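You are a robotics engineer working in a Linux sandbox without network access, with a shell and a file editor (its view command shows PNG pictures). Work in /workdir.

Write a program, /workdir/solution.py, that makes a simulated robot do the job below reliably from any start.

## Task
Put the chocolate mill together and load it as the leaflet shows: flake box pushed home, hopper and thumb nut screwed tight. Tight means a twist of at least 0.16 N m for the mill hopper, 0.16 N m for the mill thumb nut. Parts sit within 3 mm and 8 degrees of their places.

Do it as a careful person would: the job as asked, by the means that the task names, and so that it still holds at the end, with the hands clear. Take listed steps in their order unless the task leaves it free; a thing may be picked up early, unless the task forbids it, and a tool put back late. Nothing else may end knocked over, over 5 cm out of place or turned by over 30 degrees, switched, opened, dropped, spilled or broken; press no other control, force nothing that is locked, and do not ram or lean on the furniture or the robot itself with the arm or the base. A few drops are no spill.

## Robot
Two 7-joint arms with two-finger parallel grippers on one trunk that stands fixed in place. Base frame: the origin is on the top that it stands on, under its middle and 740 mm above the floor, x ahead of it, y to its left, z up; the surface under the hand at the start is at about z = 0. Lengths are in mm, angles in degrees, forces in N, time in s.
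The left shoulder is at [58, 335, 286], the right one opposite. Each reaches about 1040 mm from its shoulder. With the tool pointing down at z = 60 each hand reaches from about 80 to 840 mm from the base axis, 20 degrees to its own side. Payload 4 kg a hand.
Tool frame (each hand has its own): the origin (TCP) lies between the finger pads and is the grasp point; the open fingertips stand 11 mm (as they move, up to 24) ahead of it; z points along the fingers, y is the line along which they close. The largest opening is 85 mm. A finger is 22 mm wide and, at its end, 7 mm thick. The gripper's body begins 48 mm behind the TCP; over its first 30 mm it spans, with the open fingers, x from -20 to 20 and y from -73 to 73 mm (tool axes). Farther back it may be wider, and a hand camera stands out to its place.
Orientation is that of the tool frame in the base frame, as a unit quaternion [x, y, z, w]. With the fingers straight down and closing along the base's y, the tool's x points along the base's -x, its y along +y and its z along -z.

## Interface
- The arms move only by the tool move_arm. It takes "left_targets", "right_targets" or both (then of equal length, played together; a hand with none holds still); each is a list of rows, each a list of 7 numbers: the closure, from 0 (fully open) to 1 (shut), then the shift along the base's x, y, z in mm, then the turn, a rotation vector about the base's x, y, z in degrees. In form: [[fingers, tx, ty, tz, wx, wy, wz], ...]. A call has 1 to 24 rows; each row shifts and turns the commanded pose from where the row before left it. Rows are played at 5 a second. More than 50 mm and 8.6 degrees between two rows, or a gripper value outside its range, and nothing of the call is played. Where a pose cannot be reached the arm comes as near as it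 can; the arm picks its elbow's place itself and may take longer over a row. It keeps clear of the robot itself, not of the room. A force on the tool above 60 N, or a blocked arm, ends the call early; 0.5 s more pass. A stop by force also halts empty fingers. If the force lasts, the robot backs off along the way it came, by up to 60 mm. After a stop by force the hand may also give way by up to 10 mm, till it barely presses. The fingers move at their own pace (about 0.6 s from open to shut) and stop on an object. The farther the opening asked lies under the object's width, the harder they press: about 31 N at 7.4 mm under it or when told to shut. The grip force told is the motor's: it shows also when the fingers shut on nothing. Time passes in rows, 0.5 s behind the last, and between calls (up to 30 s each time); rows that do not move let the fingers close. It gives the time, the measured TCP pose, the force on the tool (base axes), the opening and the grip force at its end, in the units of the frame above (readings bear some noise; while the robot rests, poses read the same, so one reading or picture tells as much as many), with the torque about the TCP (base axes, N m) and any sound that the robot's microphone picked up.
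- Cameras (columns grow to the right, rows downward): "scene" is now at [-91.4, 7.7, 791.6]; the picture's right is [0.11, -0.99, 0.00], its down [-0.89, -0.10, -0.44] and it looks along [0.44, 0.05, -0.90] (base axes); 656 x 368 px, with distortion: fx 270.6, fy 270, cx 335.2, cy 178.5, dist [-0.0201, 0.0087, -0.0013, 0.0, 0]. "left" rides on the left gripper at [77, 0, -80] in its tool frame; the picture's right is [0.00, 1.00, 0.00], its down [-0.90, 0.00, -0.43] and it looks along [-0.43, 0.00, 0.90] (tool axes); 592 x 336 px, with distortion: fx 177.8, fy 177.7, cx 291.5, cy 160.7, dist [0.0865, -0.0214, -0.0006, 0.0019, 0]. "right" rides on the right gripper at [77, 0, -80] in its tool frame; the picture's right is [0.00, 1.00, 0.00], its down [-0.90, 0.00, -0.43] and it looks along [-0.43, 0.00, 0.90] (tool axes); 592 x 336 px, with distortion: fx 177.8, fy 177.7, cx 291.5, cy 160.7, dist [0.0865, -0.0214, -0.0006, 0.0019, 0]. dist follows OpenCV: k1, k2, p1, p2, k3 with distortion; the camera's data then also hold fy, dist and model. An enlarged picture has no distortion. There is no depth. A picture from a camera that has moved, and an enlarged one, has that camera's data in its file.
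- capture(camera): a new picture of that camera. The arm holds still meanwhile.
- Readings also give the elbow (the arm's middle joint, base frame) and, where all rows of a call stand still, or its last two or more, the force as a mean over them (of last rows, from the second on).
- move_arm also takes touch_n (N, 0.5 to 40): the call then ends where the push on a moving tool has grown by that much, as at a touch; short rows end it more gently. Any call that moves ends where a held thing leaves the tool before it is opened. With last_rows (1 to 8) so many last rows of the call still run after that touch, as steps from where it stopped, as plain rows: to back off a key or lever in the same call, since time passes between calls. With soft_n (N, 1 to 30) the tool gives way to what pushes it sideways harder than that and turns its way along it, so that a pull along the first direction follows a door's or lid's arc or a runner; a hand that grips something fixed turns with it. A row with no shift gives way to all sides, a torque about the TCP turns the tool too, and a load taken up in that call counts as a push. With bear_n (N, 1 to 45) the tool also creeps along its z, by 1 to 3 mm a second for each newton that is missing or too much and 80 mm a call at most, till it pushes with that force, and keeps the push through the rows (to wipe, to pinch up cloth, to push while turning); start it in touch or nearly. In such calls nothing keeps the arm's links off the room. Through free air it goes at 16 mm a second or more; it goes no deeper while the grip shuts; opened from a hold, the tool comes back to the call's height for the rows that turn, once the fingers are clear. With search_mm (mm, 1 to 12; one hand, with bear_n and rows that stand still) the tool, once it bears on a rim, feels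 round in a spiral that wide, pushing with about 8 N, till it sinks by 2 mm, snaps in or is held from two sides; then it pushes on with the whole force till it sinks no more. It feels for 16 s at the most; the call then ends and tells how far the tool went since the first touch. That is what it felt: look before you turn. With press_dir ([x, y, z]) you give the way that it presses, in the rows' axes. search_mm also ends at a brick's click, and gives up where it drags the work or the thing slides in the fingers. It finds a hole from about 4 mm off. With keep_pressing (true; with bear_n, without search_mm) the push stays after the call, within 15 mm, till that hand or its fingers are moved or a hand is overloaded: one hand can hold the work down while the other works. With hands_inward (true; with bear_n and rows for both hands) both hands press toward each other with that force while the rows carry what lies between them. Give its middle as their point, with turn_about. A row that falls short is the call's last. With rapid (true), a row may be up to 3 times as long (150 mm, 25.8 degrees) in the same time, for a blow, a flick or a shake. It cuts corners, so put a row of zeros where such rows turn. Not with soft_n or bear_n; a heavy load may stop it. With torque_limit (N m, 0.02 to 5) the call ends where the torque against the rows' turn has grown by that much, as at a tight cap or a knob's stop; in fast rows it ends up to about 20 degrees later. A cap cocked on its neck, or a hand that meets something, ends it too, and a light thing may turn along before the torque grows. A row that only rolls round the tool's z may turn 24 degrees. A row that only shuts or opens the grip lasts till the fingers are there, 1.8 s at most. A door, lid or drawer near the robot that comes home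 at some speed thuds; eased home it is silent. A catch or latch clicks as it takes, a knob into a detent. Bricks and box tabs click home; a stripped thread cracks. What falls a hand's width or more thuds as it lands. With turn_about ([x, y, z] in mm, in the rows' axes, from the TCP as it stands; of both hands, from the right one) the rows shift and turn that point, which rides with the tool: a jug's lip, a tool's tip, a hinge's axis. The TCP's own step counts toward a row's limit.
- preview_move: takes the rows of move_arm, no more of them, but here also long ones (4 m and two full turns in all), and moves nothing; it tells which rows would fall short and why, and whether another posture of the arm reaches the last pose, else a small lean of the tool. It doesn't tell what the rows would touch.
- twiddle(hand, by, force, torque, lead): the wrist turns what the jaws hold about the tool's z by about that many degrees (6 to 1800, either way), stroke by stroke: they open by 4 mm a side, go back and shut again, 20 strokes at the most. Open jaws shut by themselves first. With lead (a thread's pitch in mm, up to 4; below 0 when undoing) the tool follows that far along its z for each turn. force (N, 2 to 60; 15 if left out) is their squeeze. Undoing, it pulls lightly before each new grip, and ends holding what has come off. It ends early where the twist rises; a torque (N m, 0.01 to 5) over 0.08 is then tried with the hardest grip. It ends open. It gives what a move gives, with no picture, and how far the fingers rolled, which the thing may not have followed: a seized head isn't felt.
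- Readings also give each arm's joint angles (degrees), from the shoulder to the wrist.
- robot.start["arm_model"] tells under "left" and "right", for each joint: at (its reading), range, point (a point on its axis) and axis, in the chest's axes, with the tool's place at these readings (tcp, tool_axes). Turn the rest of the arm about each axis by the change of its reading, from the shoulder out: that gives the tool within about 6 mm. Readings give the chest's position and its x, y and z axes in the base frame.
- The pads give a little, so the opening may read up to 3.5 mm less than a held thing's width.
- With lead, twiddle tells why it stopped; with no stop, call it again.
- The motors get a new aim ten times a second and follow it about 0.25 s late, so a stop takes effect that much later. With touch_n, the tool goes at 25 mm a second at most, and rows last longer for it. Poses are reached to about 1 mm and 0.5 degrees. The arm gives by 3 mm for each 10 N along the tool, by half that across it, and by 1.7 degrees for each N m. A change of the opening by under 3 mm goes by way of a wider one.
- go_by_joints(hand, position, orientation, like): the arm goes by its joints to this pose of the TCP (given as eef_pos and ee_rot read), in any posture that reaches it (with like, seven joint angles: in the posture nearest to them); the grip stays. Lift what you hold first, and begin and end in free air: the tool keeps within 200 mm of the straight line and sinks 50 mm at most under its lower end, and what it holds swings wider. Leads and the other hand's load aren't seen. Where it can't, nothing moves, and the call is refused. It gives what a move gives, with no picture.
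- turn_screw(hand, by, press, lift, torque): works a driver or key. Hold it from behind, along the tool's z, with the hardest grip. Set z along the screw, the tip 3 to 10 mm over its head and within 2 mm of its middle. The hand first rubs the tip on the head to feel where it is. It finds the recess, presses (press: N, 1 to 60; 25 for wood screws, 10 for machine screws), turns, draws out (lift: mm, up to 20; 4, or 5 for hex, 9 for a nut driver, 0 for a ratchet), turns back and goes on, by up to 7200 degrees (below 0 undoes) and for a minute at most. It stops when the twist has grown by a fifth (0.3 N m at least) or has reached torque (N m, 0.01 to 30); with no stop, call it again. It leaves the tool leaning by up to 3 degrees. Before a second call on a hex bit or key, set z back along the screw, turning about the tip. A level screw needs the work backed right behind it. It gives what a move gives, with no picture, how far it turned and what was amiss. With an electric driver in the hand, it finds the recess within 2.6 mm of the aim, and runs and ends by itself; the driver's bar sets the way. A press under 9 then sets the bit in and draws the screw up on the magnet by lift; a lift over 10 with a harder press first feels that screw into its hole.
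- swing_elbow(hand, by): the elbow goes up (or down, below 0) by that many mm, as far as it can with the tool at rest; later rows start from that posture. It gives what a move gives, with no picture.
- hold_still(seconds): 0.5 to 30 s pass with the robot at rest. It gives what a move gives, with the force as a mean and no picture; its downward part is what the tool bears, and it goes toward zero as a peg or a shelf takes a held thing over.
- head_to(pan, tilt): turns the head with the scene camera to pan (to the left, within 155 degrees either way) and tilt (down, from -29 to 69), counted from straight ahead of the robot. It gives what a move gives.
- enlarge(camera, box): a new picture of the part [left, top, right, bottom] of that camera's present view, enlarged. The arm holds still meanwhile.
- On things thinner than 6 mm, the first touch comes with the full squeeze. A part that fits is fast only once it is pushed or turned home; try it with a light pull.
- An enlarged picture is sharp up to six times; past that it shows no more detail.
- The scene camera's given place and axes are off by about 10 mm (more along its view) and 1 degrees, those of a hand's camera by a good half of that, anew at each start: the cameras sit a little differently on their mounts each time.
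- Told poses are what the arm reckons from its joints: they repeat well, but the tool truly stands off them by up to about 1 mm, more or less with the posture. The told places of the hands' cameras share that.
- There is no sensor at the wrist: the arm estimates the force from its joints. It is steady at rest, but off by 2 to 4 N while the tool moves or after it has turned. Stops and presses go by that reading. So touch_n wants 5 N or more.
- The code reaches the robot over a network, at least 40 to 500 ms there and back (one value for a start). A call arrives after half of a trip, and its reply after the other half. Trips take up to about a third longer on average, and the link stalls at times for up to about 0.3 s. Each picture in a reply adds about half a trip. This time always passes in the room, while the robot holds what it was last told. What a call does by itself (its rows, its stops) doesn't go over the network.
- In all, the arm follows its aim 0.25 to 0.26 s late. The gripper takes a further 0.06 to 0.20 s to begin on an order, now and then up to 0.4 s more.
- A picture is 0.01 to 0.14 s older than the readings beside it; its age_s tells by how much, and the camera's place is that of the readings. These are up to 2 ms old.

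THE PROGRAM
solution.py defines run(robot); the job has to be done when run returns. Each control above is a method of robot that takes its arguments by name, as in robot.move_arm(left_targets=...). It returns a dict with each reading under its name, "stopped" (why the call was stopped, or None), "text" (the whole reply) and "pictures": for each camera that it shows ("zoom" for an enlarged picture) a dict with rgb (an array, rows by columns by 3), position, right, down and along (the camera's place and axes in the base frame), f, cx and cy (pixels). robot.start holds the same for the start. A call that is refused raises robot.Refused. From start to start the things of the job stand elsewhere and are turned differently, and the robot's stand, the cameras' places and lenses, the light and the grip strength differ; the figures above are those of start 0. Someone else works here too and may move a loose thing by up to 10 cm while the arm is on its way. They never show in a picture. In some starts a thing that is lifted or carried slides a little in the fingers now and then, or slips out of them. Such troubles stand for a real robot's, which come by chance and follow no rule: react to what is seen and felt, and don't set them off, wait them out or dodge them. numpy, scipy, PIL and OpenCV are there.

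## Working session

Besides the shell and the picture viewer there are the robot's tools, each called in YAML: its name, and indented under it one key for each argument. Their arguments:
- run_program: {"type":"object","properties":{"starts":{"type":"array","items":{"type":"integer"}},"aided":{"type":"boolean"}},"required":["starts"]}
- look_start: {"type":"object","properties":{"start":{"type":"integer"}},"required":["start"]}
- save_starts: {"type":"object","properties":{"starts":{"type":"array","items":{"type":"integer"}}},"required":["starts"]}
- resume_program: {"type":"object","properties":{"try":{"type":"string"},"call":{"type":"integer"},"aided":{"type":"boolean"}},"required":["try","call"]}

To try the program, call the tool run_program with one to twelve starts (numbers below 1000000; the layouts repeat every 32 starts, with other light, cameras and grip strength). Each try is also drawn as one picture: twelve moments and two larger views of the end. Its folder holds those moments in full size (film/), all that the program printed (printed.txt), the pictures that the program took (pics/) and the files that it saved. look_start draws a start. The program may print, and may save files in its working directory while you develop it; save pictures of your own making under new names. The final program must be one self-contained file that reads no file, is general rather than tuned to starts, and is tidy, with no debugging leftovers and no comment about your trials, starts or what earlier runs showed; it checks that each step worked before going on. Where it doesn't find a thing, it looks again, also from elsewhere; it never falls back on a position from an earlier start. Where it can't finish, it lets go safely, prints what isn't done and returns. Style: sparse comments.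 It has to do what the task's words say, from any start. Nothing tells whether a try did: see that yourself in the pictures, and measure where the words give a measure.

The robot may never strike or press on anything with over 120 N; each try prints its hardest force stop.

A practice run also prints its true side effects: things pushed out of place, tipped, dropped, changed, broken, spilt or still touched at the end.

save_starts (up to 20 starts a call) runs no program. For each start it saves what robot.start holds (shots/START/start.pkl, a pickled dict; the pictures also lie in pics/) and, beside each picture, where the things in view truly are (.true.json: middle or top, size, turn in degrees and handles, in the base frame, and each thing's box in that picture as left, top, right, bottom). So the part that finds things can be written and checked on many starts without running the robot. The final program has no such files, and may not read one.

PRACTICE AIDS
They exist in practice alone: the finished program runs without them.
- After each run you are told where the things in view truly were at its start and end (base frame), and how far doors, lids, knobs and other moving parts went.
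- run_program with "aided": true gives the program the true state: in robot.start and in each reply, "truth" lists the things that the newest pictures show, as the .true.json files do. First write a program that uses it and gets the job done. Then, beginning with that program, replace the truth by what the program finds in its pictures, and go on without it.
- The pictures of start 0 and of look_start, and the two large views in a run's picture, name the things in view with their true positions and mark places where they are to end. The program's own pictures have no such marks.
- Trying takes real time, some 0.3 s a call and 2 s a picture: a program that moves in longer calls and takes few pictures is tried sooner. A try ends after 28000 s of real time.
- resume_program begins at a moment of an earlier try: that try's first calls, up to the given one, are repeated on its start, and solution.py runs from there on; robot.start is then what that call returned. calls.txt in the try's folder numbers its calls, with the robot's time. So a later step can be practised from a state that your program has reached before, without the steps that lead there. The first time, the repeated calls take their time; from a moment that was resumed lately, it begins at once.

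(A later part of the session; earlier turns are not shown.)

```bash
cd /workdir && ls && wc -l src/* && ls runs | tail -15 && cat tools/build.py && cat tools/ed.py
```

```text
pics
runs
shots
solution.py
src
start0
tmp
tools
    86 src/a_geom.py
   127 src/b_shapes.py
   208 src/c_parts.py
   203 src/d_view.py
   237 src/e_find.py
   185 src/f_arm.py
   216 src/g_room.py
   226 src/h_eyes.py
   339 src/i_job.py
   315 src/j_fit.py
  2142 total
034_start30
034_start31
034_start7
035_start1073
035_start2000
035_start2002
035_start2006
035_start2008
035_start2009
035_start2012
035_start2014
035_start2015
035_start2023
035_start2025
035_start30
import sys,glob,re
src=''.join(open(f).read() for f in sorted(glob.glob('/workdir/src/*.py')))
if len(sys.argv)==1: src=''.join(l for l in src.splitlines(True) if not l.rstrip().endswith('#D'))
open('/workdir/solution.py','w').write((src+'\n\n'+''.join(open(f).read() for f in sys.argv[1:])).rstrip()+'\n')
def sub(f,a,b,n=1):
    f='/workdir/src/'+f.removesuffix('.py')+'.py' if '/' not in f else f
    s=open(f).read(); assert a in s,(f,a); open(f,'w').write(s.replace(a,b) if n==0 else s.replace(a,b,n))
def cut(f,a,b,new):
    f='/workdir/src/'+f.removesuffix('.py')+'.py' if '/' not in f else f
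    s=open(f).read(); i=s.index(a); j=len(s) if b is None else s.index(b,i+1); open(f,'w').write(s[:i]+new+s[j:])
```

```bash
cd /workdir && cat src/g_room.py
```

```text
# ---------------------------------------------------------------- ways through the room

SWIVELS = (0, 15, -15, 30, -30, 45, -45)
LINK_ROOM = np.interp(range(28), (0, 6, 9, 14), (70, 92, 92, 70))  # along the arm; the elbow is thickest
STYLES = ("even", "roll first", "roll last", "roll midway", "straight", "by rest", "drawn in")


class Room:
    """All that the arms have to keep clear of."""

    def __init__(self, arms, things):
        self.arms, self.things = arms, things
        self.walls, self.boards, self.leaflet = [], [], None
        self.elbow_play = 15

    def other(self, arm):
        return self.arms[arm is self.arms[0]]

    def besides(self, thing, reach=np.inf):
        """The other things whose place is known, within reach of this one."""
        return [other for other in self.things if other is not thing and other.frame is not None
                and (reach == np.inf or length(other.middle - thing.middle) < reach)]

    def place(self, thing, frame):
        """Notes a thing's pose; what is fitted to the base goes with it."""
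        thing.frame, base = frame, self.things[0]
        if thing.is_loose:
            skin = apply(frame, thing.shape.skin)
            thing.frame = nudged(frame, Z * max(0, (self.ground(skin, -8) - skin[:, 2]).max()))
        for part in self.things:
            if part.fitted and base.frame is not None:
                part.frame = base.frame @ part.seat

    def on_table(self, points, margin=25):
        """Whether a loose part could lie there."""
        sheet, (ahead, far) = apply(LEAFLET_LEAN @ inverse(self.leaflet), points), self.walls[2]
        behind = (sheet[..., 0] > -5) & (np.abs(sheet[..., 1]) < 215)
        inside = np.minimum(self.wall_gap(points), points @ ahead + TABLE_DEPTH - far)
        return (inside > margin) & (points[..., 0] > -90) & ~behind

    def table_spots(self, step, margin):
        spots = np.array([(x, y, 0.0) for x in np.arange(-40, 950, step) for y in np.arange(-900, 901, step)])
        return spots[self.on_table(spots, margin)]

    def wall_gap(self, points):
        gaps = [offset - points @ normal for normal, offset in self.walls]
        gaps[0] = gaps[0] + np.clip(points[..., 2] - COUNTER_HEIGHT, 0, COUNTER_FREE)
        return np.min(gaps, 0)

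    def fixture_gap(self, points):
        gap = np.minimum(self.wall_gap(points), TRUNK.depth(points))
        if self.leaflet is not None:
            gap = np.minimum(gap, LEAFLET.depth(apply(inverse(self.leaflet), points)))
        return gap

    def ground(self, points, spare=0.0):
        """The height of the table or board under each point."""
        height = np.zeros(points.shape[:-1])
        for board in self.boards:
            over = np.abs(apply(inverse(board), points)[..., :2]).max(-1) < BOARD.high[0] + spare
            height = np.where(over, BOARD.high[2], height)
        return height

    def thing_gap(self, points, ignore=(), radius=0):
        gap = 40.0 + radius
        for thing in self.things:
            if thing.frame is not None and thing not in ignore:
                near = points[length(points - thing.middle) < thing.shape.radius + gap]
                if len(near):
                    gap = min(gap, thing.shape.depth(apply(inverse(thing.frame), near)).min())
        return gap - radius

    def arm_gap(self, arm, angles, other_bulk):
        """The room that the arm has to spare in that posture; a degree of a joint's range counts as 3 mm."""
        column, links, hand = np.split(arm.bulk(angles), (12, 40))
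        apart = min(cdist(links, other_bulk).min() - 20, cdist(hand, other_bulk).min() - 7,
                    cdist(links[-12:], column).min() - 10)
        return min(apart - 2 * LINK_RADIUS, (self.fixture_gap(links) - LINK_ROOM).min(),
                   3 * np.minimum(angles - JOINT_LOW, JOINT_HIGH - angles).min())

    def hand_gap(self, tool, width, load=None, ignore=()):
        """The room that the hand and its load have, less what fixtures need to spare."""
        points = hand_model(round(width))[1]
        points = apply(tool, points if load is None else np.concatenate([points, load]))
        if (points[:, 2] - self.ground(points, 2.5)).min() < 1.2:
            return -1.0
        sparse = points[::5]
        low = sparse[sparse[:, 2] < 340, :2]
        columns = min(length(low - arm.shoulder[:2]).min(initial=1e3) for arm in self.arms) - LINK_RADIUS
        wrist = apply(tool, np.outer(np.linspace(235, WRIST_TO_TCP + 15, 5), -Z))
        return min(self.fixture_gap(sparse).min() - 12, columns - 12, self.thing_gap(points, ignore),
                   self.thing_gap(wrist, ignore, LINK_RADIUS + 15))

    def reaches(self, arm, tools):
        """Whether the arm can take all these poses while the other one rests."""
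        other = self.other(arm)
        bulk = other.bulk(other.rest)
        return any(all(self.arm_gap(arm, posture(arm.shoulder, tool, swivel), bulk) > 0 for tool in tools)
                   for swivel in SWIVELS if abs(swivel) <= self.elbow_play)

    @staticmethod
    def sweep(arm, start, goal, style):
        """Poses on a way that turns the joints evenly between halts, or on a straight one."""
        if style == "straight":
            return straight(start, goal)
        first, last = posture(arm.shoulder, start), posture(arm.shoulder, goal)
        first[6] = arm.angles[6] + wrapped(first[6] - arm.angles[6])
        halts = {"even": [], "roll first": [first] * 2, "roll last": [last] * 2,
                 "roll midway": [(first + last) / 2] * 2, "by rest": [arm.rest] * 2,
                 "drawn in": [np.r_[end[0], arm.rest[1:]] for end in (first, last)]}[style]
        knots = [first, *(np.r_[halt[:6], end[6]] for halt, end in zip(halts, (first, last))), last]
        dense = np.concatenate([np.linspace(a, b, 16) for a, b in zip(knots, knots[1:])])
        frames = [chain(arm.shoulder, angles)[0] for angles in dense]
        steps = np.array([difference(a, b) for a, b in zip(frames, frames[1:])])
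        rows = np.r_[0, np.cumsum(np.maximum(length(steps[:, :3]) / 46, length(steps[:, 3:]) / 8) + 1e-6)]
        marks = np.linspace(0, rows[-1], int(rows[-1]) + 2)[1:-1]
        frames = [chain(arm.shoulder, [np.interp(mark, rows, joint) for joint in dense.T])[0] for mark in marks]
        return through(start, [*frames, goal], 49.5, 8.5)

    def ways(self, arm, goal):
        """Ways to the goal on which the hand and its load stay clear, the plainest and lowest first."""
        start, width, load = arm.tool, arm.spread, arm.load_points
        sway = arm.load.sway(arm.held, width) if arm.load else None
        needs = [min(14, self.hand_gap(end, width, load, [arm.load]) - 2) for end in (start, goal)]

        def is_clear(tool):
            away = np.array([length(tool[:2, 3] - end[:2, 3]) for end in (start, goal)])
            if arm.load and away.min() > 15 and self.thing_gap(apply(tool, sway), [arm.load]) < 3:
                return False
            return self.hand_gap(tool, width, load, [arm.load]) > min(14, *needs + 0.15 * away)

        lowest = min(start[2, 3], goal[2, 3])
        heights = [lowest] + [height for height in (130, 180, 230, 280, 340, 400) if height > lowest + 15]
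        for style, height in itertools.product(STYLES, heights):
            high_start, high_goal = (nudged(end, Z * max(0, height - end[2, 3])) for end in (start, goal))
            way = straight(start, high_start) if height > start[2, 3] else []
            way += self.sweep(arm, high_start, high_goal, style)
            way += straight(high_goal, goal, 35) if height > goal[2, 3] else []
            if all(map(is_clear, through(start, way, 17, 5))):
                yield way

    def arm_follows(self, arm, angles, way, wring=180):
        """Whether the arm stays clear on that way, its upper arm turned by less than wring."""
        bulk = self.other(arm).bulk()
        cramped = self.arm_gap(arm, angles, bulk) <= 0
        for count, frame in enumerate(way):
            angles = follow(arm.shoulder, angles, frame)
            clear = self.arm_gap(arm, angles, bulk) > 0 and close(chain(arm.shoulder, angles)[0], frame, 4, 2)
            cramped = cramped and not clear and count < 3
            if not clear and not cramped or abs(angles[2]) > wring:
                return False
        return True

    def route(self, arm, goal, onward, swivels):
        """A way to the goal, and the posture to take first if the present one won't do."""
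        beyond, bulk = through(goal, onward), self.other(arm).bulk()
        others = [angles for angles in (posture(arm.shoulder, arm.tool, swivel) for swivel in swivels)
                  if abs(angles[6] - arm.angles[6]) < 90 and self.arm_gap(arm, angles, bulk) > 0]
        for way in self.ways(arm, goal):
            for wring, angles in itertools.product((90, 180), (None, *others)):
                if self.arm_follows(arm, arm.angles if angles is None else angles, way + beyond, wring):
                    return way, angles
        raise NoWay(f"the {arm.side} arm finds no clear way")

    def ease(self, arm):
        """Takes the short step that keeps the hand clear and gives the arm most room."""
        def room_with(step):
            way = straight(arm.tool, nudged(arm.tool, step), 15)
            return (min(3, *(self.hand_gap(tool, arm.spread, arm.load_points, [arm.load]) for tool in way)),
                    self.arm_gap(arm, follow(arm.shoulder, arm.angles, way[-1]), self.other(arm).bulk()))

        steps = [*filter(any, itertools.product((0, 25, -25), (0, 25, -25), (25, 0))), -40 * arm.tool[:3, 2]]
        arm.feel(nudged(arm.tool, max(steps, key=room_with)))

    def travel(self, arm, goal, onward=()):
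        """Takes the hand to the goal, in a posture that suits the onward poses too.

        The arm picks its elbow's place itself, so the rest of the way is checked again after each stretch.
        """
        if self.arm_gap(arm, arm.angles, self.other(arm).bulk()) < 0:
            self.ease(arm)
        swivels = SWIVELS
        for _ in range(len(SWIVELS) + 3):
            way, angles = self.route(arm, goal, onward, swivels)
            if angles is not None:
                swivels = [swivel for swivel in swivels if length(posture(arm.shoulder, arm.tool, swivel) - angles) > 1]
                with contextlib.suppress(NoWay):
                    arm.take_posture(angles)
            while self.arm_follows(arm, arm.angles, way + through(goal, onward)):
                if not way:
                    return
                stretch, way = way[:12], way[12:]
                arm.trace(through(arm.tool, stretch, 49.5, 8.5))
                if not close(arm.tool, stretch[-1], 6, 3):
                    self.ease(arm)
                    raise Setback(f"the {arm.side} hand fell short of its goal")
            note("REPLAN", arm.side, len(way), arm.angles)  #D
        raise NoWay(f"the {arm.side} elbow strays")

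    def resting_posture(self, arm):
        """Joints that hold the hand high, out to its own side as far as the walls allow."""
        def cost(angles):
            gap = self.fixture_gap(arm.bulk(angles)[20:]).min()
            return abs(angles[0] - 35 * np.sign(arm.shoulder[1])) + max(0, LINK_RADIUS + 60 - gap)
        return min((np.array([way, -8, 0, 48, 0, 104, 0.0]) for way in range(-45, 46, 5)), key=cost)

    def park(self, arm):
        rest = chain(arm.shoulder, arm.rest)[0]
        try:
            if not close(arm.tool, rest, 8, 4):
                self.travel(arm, rest)
        except NoWay:
            self.ease(arm)
            self.travel(arm, rest)
```

```bash
cd /workdir && cat src/i_job.py
```

```text
# ---------------------------------------------------------------- handling

HOVER, OVERVIEW, ABOVE_TABLE, ABOVE_SPINDLE = 50, 150, 30, SPINDLE_TIP + 9
PLAY, RELEASE, STEEPEST = 13, 9, 78


def facing(point, way):
    """The tool pointing down at a point, its camera toward that heading."""
    return pose(point) @ turn(Z * way) @ DOWN


def backed(tool, distance):
    return tool @ shift(0, 0, -distance)


def lean(tool):
    return angle_between(tool[:3, 2], -Z)


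def awkwardness(arm, tool):
    return (posture(arm.shoulder, tool)[6] / 90) ** 2 + lean(tool) / 15 + length(tool[:3, 3] - arm.shoulder) / 120


class Worker:
    """Finds things, picks them up and puts them down.

    A way is a list of poses for a part, and a placing yields the ways that suit an arm and its hold on the part.
    """

    def __init__(self, robot):
        readings = dict(robot.start)
        self.arms = [Arm(robot, side, readings) for side in ("left", "right")]
        self.base, self.parts = make_base(), make_parts()
        self.room = Room(self.arms, [self.base, *self.parts])
        self.eyes = Eyes(robot, self.room)
        # The arm and grip now in use, and the blame that each has earned with the present part.
        self.using, self.blame = [], collections.Counter()
        self.vain_searches = 0

    def get_ready(self):
        room, eyes, base = self.room, self.eyes, self.base
        eyes.map_table(with_hands=True)
        for arm in self.arms:
            arm.rest = room.resting_posture(arm)
        self.park_arms()
        wide = eyes.turn_head(0.4 * heading(room.table_spots(40, 60).mean(0)), 64)
        eyes.map_table()
        note("walls", [round(w[1]) for w in room.walls], [b[:2, 3] for b in room.boards])  #D
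        for arm in self.arms:
            eyes.learn_wood(arm)
        if not eyes.find(base, [wide]):
            self.look_for([base])
        for arm in self.arms:
            self.calibrate(arm)
            room.park(arm)
        eyes.align_head(base)
        eyes.map_table()

    def park_arms(self):
        for arm in sorted(self.arms, key=lambda arm: -abs(arm.tool[1, 3])):
            self.room.park(arm)

    def bring(self, arm, tool, onward=()):
        self.room.park(self.room.other(arm))
        self.room.travel(arm, tool, onward)

    def bring_to_any(self, choices):
        """Takes a hand to the first of these poses that it can get to; gives its arm, or None."""
        room = self.room
        clear = ((arm, tool) for arm, tool in choices if room.hand_gap(tool, 85) > 12 and room.reaches(arm, [tool]))
        for arm, tool in itertools.islice(clear, 5):
            try:
                arm.opening = arm.opening if arm.load else 85.0
                self.bring(arm, tool)
                return arm
            except NoWay:
                continue
        return None

    def calibrate(self, arm):
        """Finds how the camera sits on the hand, by looking at the base from three sides."""
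        base, sightings = self.base, []
        outward = heading(base.frame[:3, 3] - arm.shoulder)
        for roll, back, height in ((0, 90, 280), (-80, 0, 200), (80, 0, 200), (40, 30, 240), (-40, 30, 240)):
            ways = sorted(range(-150, 151, 10), key=lambda way: abs(way - roll))
            self.bring_to_any((arm, facing(apply(base.frame, Z * height), outward + way) @ shift(-back * side, 0, 0))
                              for side in (1, -1, 0) for way in ways)
            view = self.eyes.close_up(apply(base.frame, (0, -22, 45)), 125, arm)
            frame = search_again(base, view, 45).frame
            frame = fit(base.shape, frame, view, (3, 2, 1.5, 1, 0.6, 0.4), (30, 30, 30, 3, 3, 5))
            note("calib", arm.side, P(frame), Sighting(base.shape, frame, view).quality); keep("calib", base, view, found=frame, tool=arm.tool, side=arm.side)  #D
            if Sighting(base.shape, frame, view).edges > SURE:
                base.frame = grounded(frame)
                sightings.append((arm.tool, view, frame))
            if len(sightings) == 3:
                frame, mount, miss = reconcile(base.shape, sightings, arm.mount)
                note("mount", arm.side, difference(MOUNT, mount), P(frame), miss)  #D
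                if miss < 1:
                    base.frame, arm.mount = frame, mount
                    return
                del sightings[0]
        base.lose()
        raise Setback(f"the {arm.side} camera can't make out the base")

    def look_for(self, things):
        """Looks where they were last seen, then from afar, then from close above each part of the table."""
        def all_found(views, arm):
            missing = sorted((thing for thing in things if thing.frame is None), key=lambda thing: -thing.shape.radius)
            return all([self.eyes.find(thing, views, arm) for thing in missing])

        def found_at(spot):
            arm = self.bring_to_any(self.vantages(spot))
            return arm and all_found([self.eyes.close_up(spot, 160, arm)], arm)

        if any(found_at(thing.last_seen * (1, 1, 0)) for thing in things if thing.last_seen is not None):
            return
        self.park_arms()
        if any(all_found(self.eyes.tiles(arm), arm) for arm in (None, *self.arms)):
            return
        if not any(found_at(spot) for spot in self.eyes.places_to_search()):
            self.vain_searches += 1
            raise Setback("not found: " + ", ".join(thing.name for thing in things if thing.frame is None))

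    def vantages(self, spot):
        """Arms and poses from which a hand's camera looks down on a spot, the handiest first."""
        choices = [(awkwardness(arm, tool) + abs(aside) / 40, arm, tool)
                   for way in range(0, 360, 30) for aside in (0, -110, 110, -220, 220) for height in (230, 300)
                   for tool in [facing(spot + Z * height, way) @ shift(-55, aside, 0)] for arm in self.arms]
        return [choice[1:] for choice in sorted(choices, key=lambda choice: choice[0])]

    def way_in(self, part, tool, width):
        """How much wider than the part the fingers can open on their way in, and the room that is then left."""
        for play in (PLAY, PLAY / 2):
            gap = min(self.room.hand_gap(backed(tool, back), width + play, ignore=[part]) for back in (0, 20, HOVER))
            if gap > 1.5:
                break
        return play, gap

    def plan_grip(self, part, frame, grips, placing, arms):
        """The handiest arm and grip with which the part can be both taken from that pose and placed."""
        room, choices = self.room, []
        for grip in grips:
            tool = frame @ grip.frame
            if lean(tool) > STEEPEST or room.hand_gap(tool, grip.width, ignore=[part]) < 1.5:
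                continue
            play, gap = self.way_in(part, tool, grip.width)
            for arm in arms if gap > 1.5 else ():
                cost = (awkwardness(arm, tool) + max(0, 15 - gap) / 2 + PLAY - play + grip.drawback
                        + 3 * self.blame[grip] + self.blame[arm])
                choices.append((cost, arm, grip, tool))
        for _, arm, grip, tool in sorted(choices, key=lambda choice: choice[0]):
            if (room.reaches(arm, [tool, backed(tool, HOVER)]) and grip.suits(part.shape)
                    and any(placing(arm, part, inverse(grip.frame), grip.width))):
                return arm, grip
        return None, None

    def usable(self, arm, part, held, width, ways):
        """Of these ways, those that the arm can follow and let go at the end; the handiest first.

        Each gets a start so high that the part would be clear even if it had sagged.
        """
        room, grip = self.room, inverse(held)
        sag = part.sag(ways[0][0] @ grip, held, width)
        for way in sorted(ways, key=lambda way: awkwardness(arm, way[-1] @ grip)):
            way = [nudged(way[0], Z * sag), *way]
            tools = [frame @ grip for frame in way]
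            away = backed(tools[-1], HOVER)
            states = [(tools[-1], width + RELEASE), (away, width + RELEASE)] + [(tool, width) for tool in tools]
            if (lean(away) < STEEPEST and room.reaches(arm, [*tools, away])
                    and all(room.hand_gap(*state, ignore=[part]) > 0 for state in states)):
                yield way

    def look_over(self, arm, part, tool):
        """Inspects the part from above, with the hand turned about as in that pose."""
        tools = (nudged(pose(part.middle, tool[:3, :3]), 0, Z * roll) @ shift(aside, 0, -back)
                 for roll in (0, -45, 45, -90, 90) for back in (OVERVIEW, 100, 220) for aside in (0, -50, -100))
        if self.bring_to_any((arm, tool) for tool in tools):
            self.eyes.inspect(arm, part)

    def take(self, part, grips, placing):
        """Picks the part up so that it can be placed; gives the arm, or None if no grip allows both."""
        arm, grip = self.plan_grip(part, part.frame, grips, placing, self.arms)
        if not arm:
            return None
        self.using = [arm]
        self.look_over(arm, part, part.frame @ grip.frame)
        for _ in range(4):
            grip = self.plan_grip(part, part.frame, grips, placing, [arm])[1]
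            if not grip:
                break
            tool, self.using = part.frame @ grip.frame, [arm, grip]
            note("GRIP", part.name, arm.side, grip.width, grip.drawback, P(tool))  #D
            arm.opening = min(85, grip.width + 40)
            self.bring(arm, backed(tool, HOVER), [tool])
            self.eyes.measure(arm, part)
            if close(tool, part.frame @ grip.frame, 2.5, 3.5):
                self.grasp(arm, part, grip)
                self.lift(arm, part)
                return arm
        raise Mishap("it lies otherwise than it seemed")

    def grasp(self, arm, part, grip):
        tool = part.frame @ grip.frame
        arm.opening = opening = grip.width + self.way_in(part, tool, grip.width)[0]
        arm.go(backed(tool, HOVER - 12), 5)
        if arm.feel(tool) > 2.5:
            arm.go(backed(tool, HOVER), 10)
            raise Setback("the fingers met something on their way")
        arm.home_in(tool)
        arm.set_opening(0)
        if not -5 < arm.width - grip.width < 2.5:
            self.let_go(arm, opening)
            raise Setback("the fingers missed it")

    def lift(self, arm, part):
        tool, on_spindle = arm.tool, self.is_on_spindle(part)
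        arm.load, arm.held, arm.firm = part, inverse(tool) @ part.frame, True
        rise = ABOVE_SPINDLE - part.foot if on_spindle else ABOVE_TABLE + part.sag(tool, arm.held, arm.width)
        lifts = (nudged(tool, Z * rise * share) for share in (1, 0.7, 0.4))
        goal = next((lift for lift in lifts if self.room.reaches(arm, [lift])), backed(tool, HOVER))
        if not on_spindle:
            arm.go(goal, 15)
        elif arm.feel(goal) > 6:
            arm.feel(tool)
            self.let_go(arm)
            raise Setback("it is stuck on the spindle")

    def is_on_spindle(self, part):
        return length(apply(inverse(self.base.frame), part.frame[:3, 3])[:2]) < 22

    @staticmethod
    def let_go(arm, opening=0):
        arm.load = None
        arm.set_opening(max(opening, arm.width + RELEASE))
        arm.go(backed(arm.tool, HOVER), 15)

    def free_spots(self, part):
        """A few flat spots with room round them, well within reach and near the part."""
        room, radius = self.room, part.shape.radius
        spots = room.table_spots(20, 110)
        ring = np.array([apply(turn(Z * way), X * (radius + 10)) for way in range(0, 360, 20)])
        heights = room.ground(spots[:, None] + ring)
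        spots = (spots + Z * heights[:, :1])[np.ptp(heights, axis=1) == 0]
        gaps = [thing.shape.depth(apply(inverse(thing.frame), spots + Z * 5)) for thing in room.besides(part)]
        gaps += [room.fixture_gap(spots) - 30, PASSAGE.depth(apply(inverse(self.base.frame), spots + Z * 30))]
        gap = np.min(gaps, 0) - radius
        spans = np.array([length(spots[:, :2] - arm.shoulder[:2]) for arm in self.arms])
        cost = (np.maximum(70 - gap, 0) / 10 + np.maximum(330 - spans.min(0), 0) / 30
                + np.maximum(spans.max(0) - 600, 0) / 60 + length(spots - part.middle) / 150)
        chosen = []
        for spot in spots[gap > 15][np.argsort(cost[gap > 15])]:
            if len(chosen) < 6 and all(length(spot - other) > 90 for other in chosen):
                chosen.append(spot)
        return chosen

    def setting_down(self, part, rest, topple, drop, afterwards=None):
        """A placing that leaves the part, turned like rest, on a free spot from which it can be placed afterwards.

        Where the hand would meet the table, the part is let go leaning by up to topple, and up to drop mm high.
        """
        spots = self.free_spots(part)

        def standing(turning):
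            centred = turning @ pose(-part.shape.middle)
            return pose(-Z * apply(centred, part.shape.skin)[:, 2].min()) @ centred

        @functools.cache
        def is_useful(number, spin):
            frame = pose(spots[number]) @ turn(Z * spin) @ standing(rest)
            return not afterwards or self.plan_grip(part, frame, part.grips, afterwards, self.arms)[0]

        def release(held, width):
            pointing = (rest @ inverse(held))[:3, 2]
            for tilt in range(0, topple + 1, 10):
                frame = standing(turn(unit(np.cross(pointing, -Z)) * tilt) @ rest)
                above = max(0, 2 - apply(frame @ inverse(held), hand_model(round(width + RELEASE))[1])[:, 2].min(),
                            2 - apply(frame @ inverse(held), hand_model(round(width))[1])[:, 2].min())
                if above < drop and lean(frame @ inverse(held)) < STEEPEST:
                    return nudged(frame, Z * above)
            return None

        def placing(arm, _, held, width):
            frame = release(held, width)
            for number, spot in enumerate(() if frame is None else spots):
                ends = [pose(spot) @ turn(Z * spin) @ frame for spin in range(0, 360, 30)]
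                for way in self.usable(arm, part, held, width, [[nudged(end, Z * ABOVE_TABLE), end] for end in ends]):
                    if is_useful(number, round(heading((way[-1] @ inverse(frame))[:3, 0])) % (part.period or 1)):
                        yield way
        return placing

    def set_out(self, arm, placing):
        """Takes the load to the start of a way; gives that way."""
        for way in itertools.islice(placing(arm, arm.load, arm.held, arm.width), 16):
            tools = [frame @ inverse(arm.held) for frame in way]
            with contextlib.suppress(NoWay):
                self.bring(arm, tools[0], tools[1:])
                return way
        raise NoWay(f"the {arm.side} hand can't place it as it holds it")

    def carry(self, arm, placing):
        """Takes the load to the start of a way and sees that it is there; gives the rest of that way."""
        for _ in range(3):
            way = self.set_out(arm, placing)
            self.eyes.check_load(arm)
            if close(arm.load.frame, way[0], 4.5, 4.5):
                return way[1:]
        raise Setback("it keeps sliding in the fingers")

    def put_down(self, arm, placing):
        end = self.carry(arm, placing)[-1] @ inverse(arm.held)
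        if arm.feel(nudged(end, Z * 10)) < 2.5:
            arm.feel(nudged(end, -Z), 2)
        self.let_go(arm)

    def put_away(self, arm):
        """Puts down what the hand holds, on whichever side it can."""
        part = arm.load
        for drop, rest in itertools.product((8, 20), (UPRIGHT, *part.rests, pose(rotation=part.frame[:3, :3]))):
            with contextlib.suppress(NoWay):
                return self.put_down(arm, self.setting_down(part, rest, 30, drop))
        arm.feel(nudged(arm.tool, -Z * part.foot))
        self.let_go(arm)

    def rearrange(self, part, afterwards):
        """Stands the part up where it is easier to take, or turns it nearer to upright; tells whether it could."""
        tilt = angle_between(part.frame[:3, 2], Z)
        goals = [(UPRIGHT, 10, 3, afterwards), (UPRIGHT, 30, 10, afterwards), (UPRIGHT, 30, 10)]
        goals += [(rest, topple, 8) for topple in (10, 30) for rest in part.rests
                  if angle_between(rest[:3, 2], Z) < tilt - 20]
        if any(length((spot - part.middle)[:2]) > 50 for spot in self.free_spots(part)[:1]):
            goals.append((pose(rotation=part.frame[:3, :3]), 0, 8))
        for goal in [*goals, (UPRIGHT, 50, 10), (UPRIGHT, 70, 15)]:
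            placing = self.setting_down(part, *goal)
            if arm := self.take(part, part.spare_grips, placing):
                self.put_down(arm, placing)
                return True
        return False
```

```bash
cd /workdir && cat src/j_fit.py
```

```text
# ---------------------------------------------------------------- the job

# Twists in N m: where running a thread down ends, what counts as tight, and what tightening aims for.
SNUG, TIGHT, FIRM = 0.22, 0.28, 0.45
ATTEMPTS = 40


class Fitter(Worker):
    """Fits each part to the base."""

    def __init__(self, robot):
        super().__init__(robot)
        self.box, self.crank, self.tight = self.parts[0], self.parts[-2], []

    def mounting(self, arm, part, held, width):
        """The placing that brings a part to its seat.

        A thread has to lie along the tool's z, and only an arm that is well bent turns it without straying.
        """
        askew = angle_between(held[:3, 2], -Z)
        if part is self.box:
            steps = [shift(0, -90, DECK + 25), shift(0, -90, DECK + 0.7), shift(0, -part.slack, 0.7) @ part.seat]
        elif askew > 20 or part.thread and (askew > 4 or length(held[:2, 3]) > 2.5):
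            return
        else:
            steps = [shift(0, 0, ABOVE_SPINDLE), shift(0, 0, part.slack + part.seat[2, 3])]
        spins = [turn(Z * spin) for spin in range(0, 360, part.period or 15)]
        ways = [[self.base.frame @ step @ spin for step in steps] for spin in spins]
        if not part.thread or posture(arm.shoulder, ways[0][-1] @ inverse(held))[3] > 50:
            yield from self.usable(arm, part, held, width, ways)

    def line_up(self, arm):
        """Holds the part before its seat, as the hand's camera sees both; gives the tool's poses from there on."""
        base = self.base
        for _ in range(4):
            steps = inverse(base.frame) @ self.carry(arm, self.mounting) @ inverse(arm.held)
            if not arm.firm:
                raise Setback("it sits badly in the fingers")
            planned = base.frame
            self.eyes.measure_base(arm, base)
            note("LINE UP", arm.load.name, difference(planned, base.frame), "held", arm.held[:3, 3], angle_between(arm.held[:3, 2], -Z))  #D
            if close(planned, base.frame, 4, 4):
                arm.go(base.frame @ steps[0], 12)
                return base.frame @ steps
        raise Setback("the base keeps moving")

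    def off_seat(self, part):
        """The part's place, counted from its seat along the base's axes."""
        return apply(inverse(self.base.frame), part.frame[:3, 3]) - part.seat[:3, 3]

    def is_within(self, part, limits):
        return bool((np.abs(self.off_seat(part)) < limits).all())

    def thread_on(self, arm):
        """Lowers the part over the spindle, till it rests or the hand can't follow."""
        part = arm.load
        above, end = self.line_up(arm)
        part.seat = pose(part.seat[:3, 3]) @ turn(Z * heading((inverse(self.base.frame) @ end @ arm.held)[:3, 0]))
        arm.home_in(above)
        for searches in range(3):
            arm.feel(nudged(end, Z * (0 if part.slack else -2)), 3)
            note("LOWERED", part.name, self.off_seat(part) - Z * part.slack)  #D
            if self.off_seat(part)[2] < part.slack + (part.thread + 2.5 if part.thread else 5.5):
                return
            height = arm.tool[2, 3]
            if searches < 2:
                arm.play([np.zeros(6)] * 2, bear_n=8, search_mm=3, press_dir=[0, 0, -1])
            if arm.tool[2, 3] > height - 2:
                break
            end = nudged(arm.tool, Z * (end[2, 3] - arm.tool[2, 3]))
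        arm.feel(above)
        raise Setback("it caught on its way down")

    def screw_tight(self, arm, part):
        """Runs the part in the fingers down its thread, nips it up and lets go."""
        start, opening, arm.load, stop = arm.tool, arm.width + RELEASE, None, None
        for _ in range(int(part.thread / part.lead / 2) + 2):
            stop = stop or arm.call("twiddle", hand=arm.side, by=900, force=25, torque=SNUG, lead=part.lead)["stopped"]
        arm.set_opening(opening)
        arm.go(pose(arm.tool[:3, 3], start[:3, :3]), 5)
        twists = [0]
        while stop and "twist" in stop and len(twists) < 5 and twists[-1] < FIRM - 0.04:
            twists.append(self.nip_up(arm))
        if max(twists) > TIGHT:
            self.tight.append(part)
        arm.go(backed(arm.tool, HOVER), 15)

    @staticmethod
    def nip_up(arm):
        """Grips, turns on in small steps and opens again; gives the twist that was borne."""
        opening = arm.opening
        arm.set_opening(0)
        twists = [arm.twist]
        while len(twists) < 12 and twists[-1] - twists[0] < FIRM:
            arm.play([np.r_[0, 0, 0, Z * -1.2], np.zeros(6)])
            twists.append(arm.twist)
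        arm.set_opening(opening)
        note("TWIST", np.array(twists) - arm.twist)  #D
        return max(twists) - max(twists[0], arm.twist)

    def screw_again(self, part):
        """Takes hold of a part that is already on its thread."""
        arm, grip = self.plan_grip(part, part.frame, part.grips, self.mounting, self.arms)
        if not arm:
            raise Setback("no hand can get at it")
        self.using = [arm, grip]
        self.bring(arm, backed(part.frame @ grip.frame, HOVER), [part.frame @ grip.frame])
        self.grasp(arm, part, grip)
        self.screw_tight(arm, part)
        self.check_seat(arm, part)

    def slide_in(self, arm):
        above, before, inside = self.line_up(arm)
        if arm.feel(before) < 3:
            arm.home_in(before)
            left = arm.feel(inside, 3)
            if left < 10 or left < 25 and self.plan_knob_push(inverse(self.base.frame) @ self.box.frame):
                return
            arm.go(before, 10)
        arm.go(above, 10)
        raise Setback("it caught on its way in")

    def plan_push(self, start, end, pushed):
        """An arm and its poses to push with shut fingers between two points of the base's frame, or None."""
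        room, choices = self.room, []
        for way, forward, sideways in itertools.product(range(0, 360, 30), (0, -15, 20), (0, 20, -20, 40, -40)):
            hand = turn(Y * sideways) @ turn(X * forward) @ facing((0, 0, 0), way)
            hand = hand @ shift(*-np.sign(hand[1, :2].round(1)) * (11, 7.5), 7 - fingertip(0))
            tools = [self.base.frame @ pose(point) @ hand for point in (start + (0, -8, 45), start - Y * 8, end)]
            choices += [(awkwardness(arm, tools[1]) + 2 * (way % 90 > 0) + 2 * (arm not in self.using)
                         + 2 * self.blame[arm], arm, tools) for arm in self.arms]
        for _, arm, tools in sorted(choices, key=lambda choice: choice[0]):
            if room.reaches(arm, tools) and all(room.hand_gap(tool, 0, ignore=[pushed] * (tool is tools[-1])) > 3
                                                for tool in tools):
                return arm, tools
        return None

    def plan_knob_push(self, placed):
        knob = (0, BOX_KNOB_END, BOX_KNOB_HEIGHT)
        return self.plan_push(apply(placed, knob), apply(self.box.seat, knob), self.box)

    def push(self, plan, force):
        if not plan:
            raise Setback("no hand can get there to push")
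        arm, (above, before, end) = plan
        inward, arm.opening, self.using = self.base.frame[:3, 1], 0, [arm]
        self.bring(arm, above, [before, end])
        if arm.feel(before) < 3:
            if not arm.go(nudged(end, inward * -6), 5, touch_n=force):
                arm.go(nudged(end, inward * 5), 1.5, touch_n=force)
            arm.go(nudged(arm.tool, inward * -8), 10)
        arm.go(nudged(arm.tool, Z * 45), 15)
        return arm

    def make_room(self):
        """Eases the base back a little if its drawer faces the robot too closely for a hand."""
        box, base = self.box, self.base
        if self.plan_knob_push(shift(0, -box.slack, 0) @ box.seat) and any(
                any(self.mounting(arm, box, inverse(grip.frame), grip.width))
                for grip in box.grips if grip.drawback < 4 for arm in self.arms):
            return
        lintel, rear = np.array([0, HOUSING_FRONT, HOUSING_TOP - 10.0]), base.shape.skin[base.shape.skin[:, 1] > 20]
        for distance in (38, 22):
            goal = base.frame @ shift(0, distance + 5, 0)
            if self.room.thing_gap(apply(goal, rear), [base]) > 3:
                arm = self.push(self.plan_push(lintel, lintel + Y * distance, base), 30)
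                base.frame = base.frame @ shift(0, distance, 0)
                return self.eyes.measure_base(self.look_down(arm, base) or arm, base)

    def look_down(self, arm, part, roll=0):
        """Takes a hand above the base, to where its camera sees the part's seat; gives its arm."""
        base = self.base
        if part is self.box:
            way, rolls = heading(-base.frame[:3, 1]), (0, 45, -45, 90, -90)
            points = [(0, -50, 200), (0, -100, 200), (0, -20, 200), (70, -90, 240), (-70, -90, 240)]
        else:
            way, rolls = heading(arm.tool[:3, 0]), (0, 45, -45, 90, -90, 180)
            points = [(0, 0, SPINDLE_TIP + 65)]
        return self.bring_to_any((hand, facing(apply(base.frame, point), way + roll + more))
                                 for hand in (arm, self.room.other(arm)) for point in points for more in rolls
                                 if part is not self.box or point[1] - 77 * np.cos(np.radians(roll + more)) < -85)

    def check_seat(self, arm, part):
        """Looks whether the part is on its seat, or has stuck on its way there."""
        base, shape = self.base, part.shape
        outward, travel = (-Y, 70) if part is self.box else (Z, SPINDLE_TIP - part.seat[2, 3])
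        # The crank droops on its square till the nut holds it down.
        droops, limits = ((0, 3, 6, 9), (2.5, 2.5, 6.5)) if part is self.crank else ((0,), (2.5, 2.5, 3))
        starts = [pose(outward * distance) @ part.seat @ turn(Y * droop)
                  for distance in np.arange(0, travel + 4, 4) for droop in droops]
        give = (*1 + 2 * abs(outward), *[1 + droops[-1] / 4] * 2, 8)
        for roll in (0, 60):
            arm = self.look_down(arm, part, roll) or arm
            self.eyes.measure_base(arm, base)
            part.frame = base.frame @ part.seat
            view = self.eyes.look_at(arm, part, 15)
            seated, *stuck = (Sighting(shape, fit(shape, base.frame @ start, view, (2, 1.2, 0.7, 0.4), give), view)
                              for start in starts)
            # Higher up the spindle its edges may line up with the rims of other parts, so its paint has to show too.
            stuck = [sighting for sighting in stuck if part is self.box or sighting.paint > 0.25]
            best = max([seated, *stuck], key=lambda sighting: sighting.edges)
            note("SEAT", part.name, difference(part.seat, inverse(base.frame) @ best.frame), best.edges); keep("seat", part, view, found=best.frame, others={t.name: t.frame for t in self.room.besides(part, 220)})  #D
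            if part.thread and part not in self.tight:
                other = self.eyes.pin_down(part, view, part.middle, 10, part.foot)
                best = other if lean(other.frame) < 20 else best
            part.frame = best.frame if best.edges > SEATED else None
            if part.frame is not None:
                part.fitted = self.is_within(part, limits) and (not part.thread or part in self.tight)
                return
        raise Setback("it is not on its seat")

    def push_home(self):
        arm = self.push(self.plan_knob_push(inverse(self.base.frame) @ self.box.frame), TOUCH)
        self.box.frame = self.base.frame @ self.box.seat
        self.check_seat(arm, self.box)

    def fit_part(self, arm, part):
        if part is self.box:
            self.slide_in(arm)
            self.let_go(arm)
            return self.push_home()
        self.thread_on(arm)
        if part.thread:
            self.screw_tight(arm, part)
        else:
            self.let_go(arm)
        part.frame = self.base.frame @ part.seat
        self.check_seat(arm, part)

    def obstacles(self):
        """The parts that lie where the box has to pass."""
        return [part for part in self.room.besides(self.box) if part.is_loose
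                and PASSAGE.depth(apply(inverse(self.base.frame) @ part.frame, part.shape.skin)).min() < 0]

    def find_again(self, part):
        """What has got lost over the base may have fallen into its place."""
        if part.last_seen is not None and length((part.last_seen - self.base.middle)[:2]) < 90:
            with contextlib.suppress(Setback):
                return self.check_seat(min(self.arms, key=lambda arm: arm.tool[2, 3]), part)
        self.look_for([part])

    def advance(self, part):
        """Takes the next step that the part needs."""
        holder = next((arm for arm in self.arms if arm.load), None)
        if self.base.frame is None:
            self.look_for([self.base])
        elif holder:
            trusted = holder.load is part and holder.firm and self.blame[self.using[-1]] < 2
            if trusted and any(self.mounting(holder, part, holder.held, holder.width)):
                self.fit_part(holder, part)
            else:
                self.put_away(holder)
        elif part.frame is None:
            self.find_again(part)
        elif lost := [other for other in self.parts if other.frame is None and other.last_seen is not None]:
            self.look_for(lost)
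        elif part is self.box and any(self.rearrange(other, self.mounting) for other in self.obstacles()):
            return
        elif part is self.box and self.is_within(part, (4, 75, 4)):
            self.push_home()
        elif part.thread and self.is_within(part, (2, 2, part.thread + 1.2)):
            self.screw_again(part)
        elif self.blame.total() > 9 and self.rearrange(part, self.mounting):
            self.blame.clear()
        elif arm := self.take(part, part.grips, self.mounting):
            self.fit_part(arm, part)
        elif not any(self.rearrange(other, self.mounting) for other in [part, *self.room.besides(part, 100)]
                     if other.is_loose):
            part.lose()
            raise Setback("no hand can get at it")

    def attempt(self, name, step, *arguments):
        """Runs a step, and tells whether it went without a setback."""
        try:
            step(*arguments)
            return True
        except Exception as trouble:
            print(f"{name}: {trouble}")
            note("SETBACK", name, trouble if isinstance(trouble, Setback) else "BUG " + _tb.format_exc())  #D
            self.blame.update(dict.fromkeys(self.using, getattr(trouble, "blame", 1)))
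            self.room.elbow_play = 30
            return False

    def persist(self, name, step):
        return any(self.attempt(name, step) for _ in range(3))

    def install(self, part):
        self.using, self.blame, self.room.elbow_play = [], collections.Counter(), 15
        for _ in range(ATTEMPTS):
            if not part.fitted and self.vain_searches < 3:
                self.attempt(part.name, self.advance, part)
        return part.fitted

    def assemble(self):
        if not self.persist("getting ready", self.get_ready):
            return
        self.attempt("survey", self.look_for, self.parts)
        self.attempt("base", self.make_room)
        for part in self.parts:
            if not self.install(part):
                return

    def stand_back(self):
        for arm in self.arms * 3:
            if arm.load:
                self.attempt(arm.load.name, self.put_away, arm)
        self.persist("standing back", self.park_arms)


def run(robot):
    fitter = Fitter(robot)
    fitter.assemble()
    fitter.stand_back()
    missing = [part.name for part in fitter.parts if not part.fitted]
    print("Not fitted: " + ", ".join(missing) if missing else "The mill is assembled and loaded.")
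```

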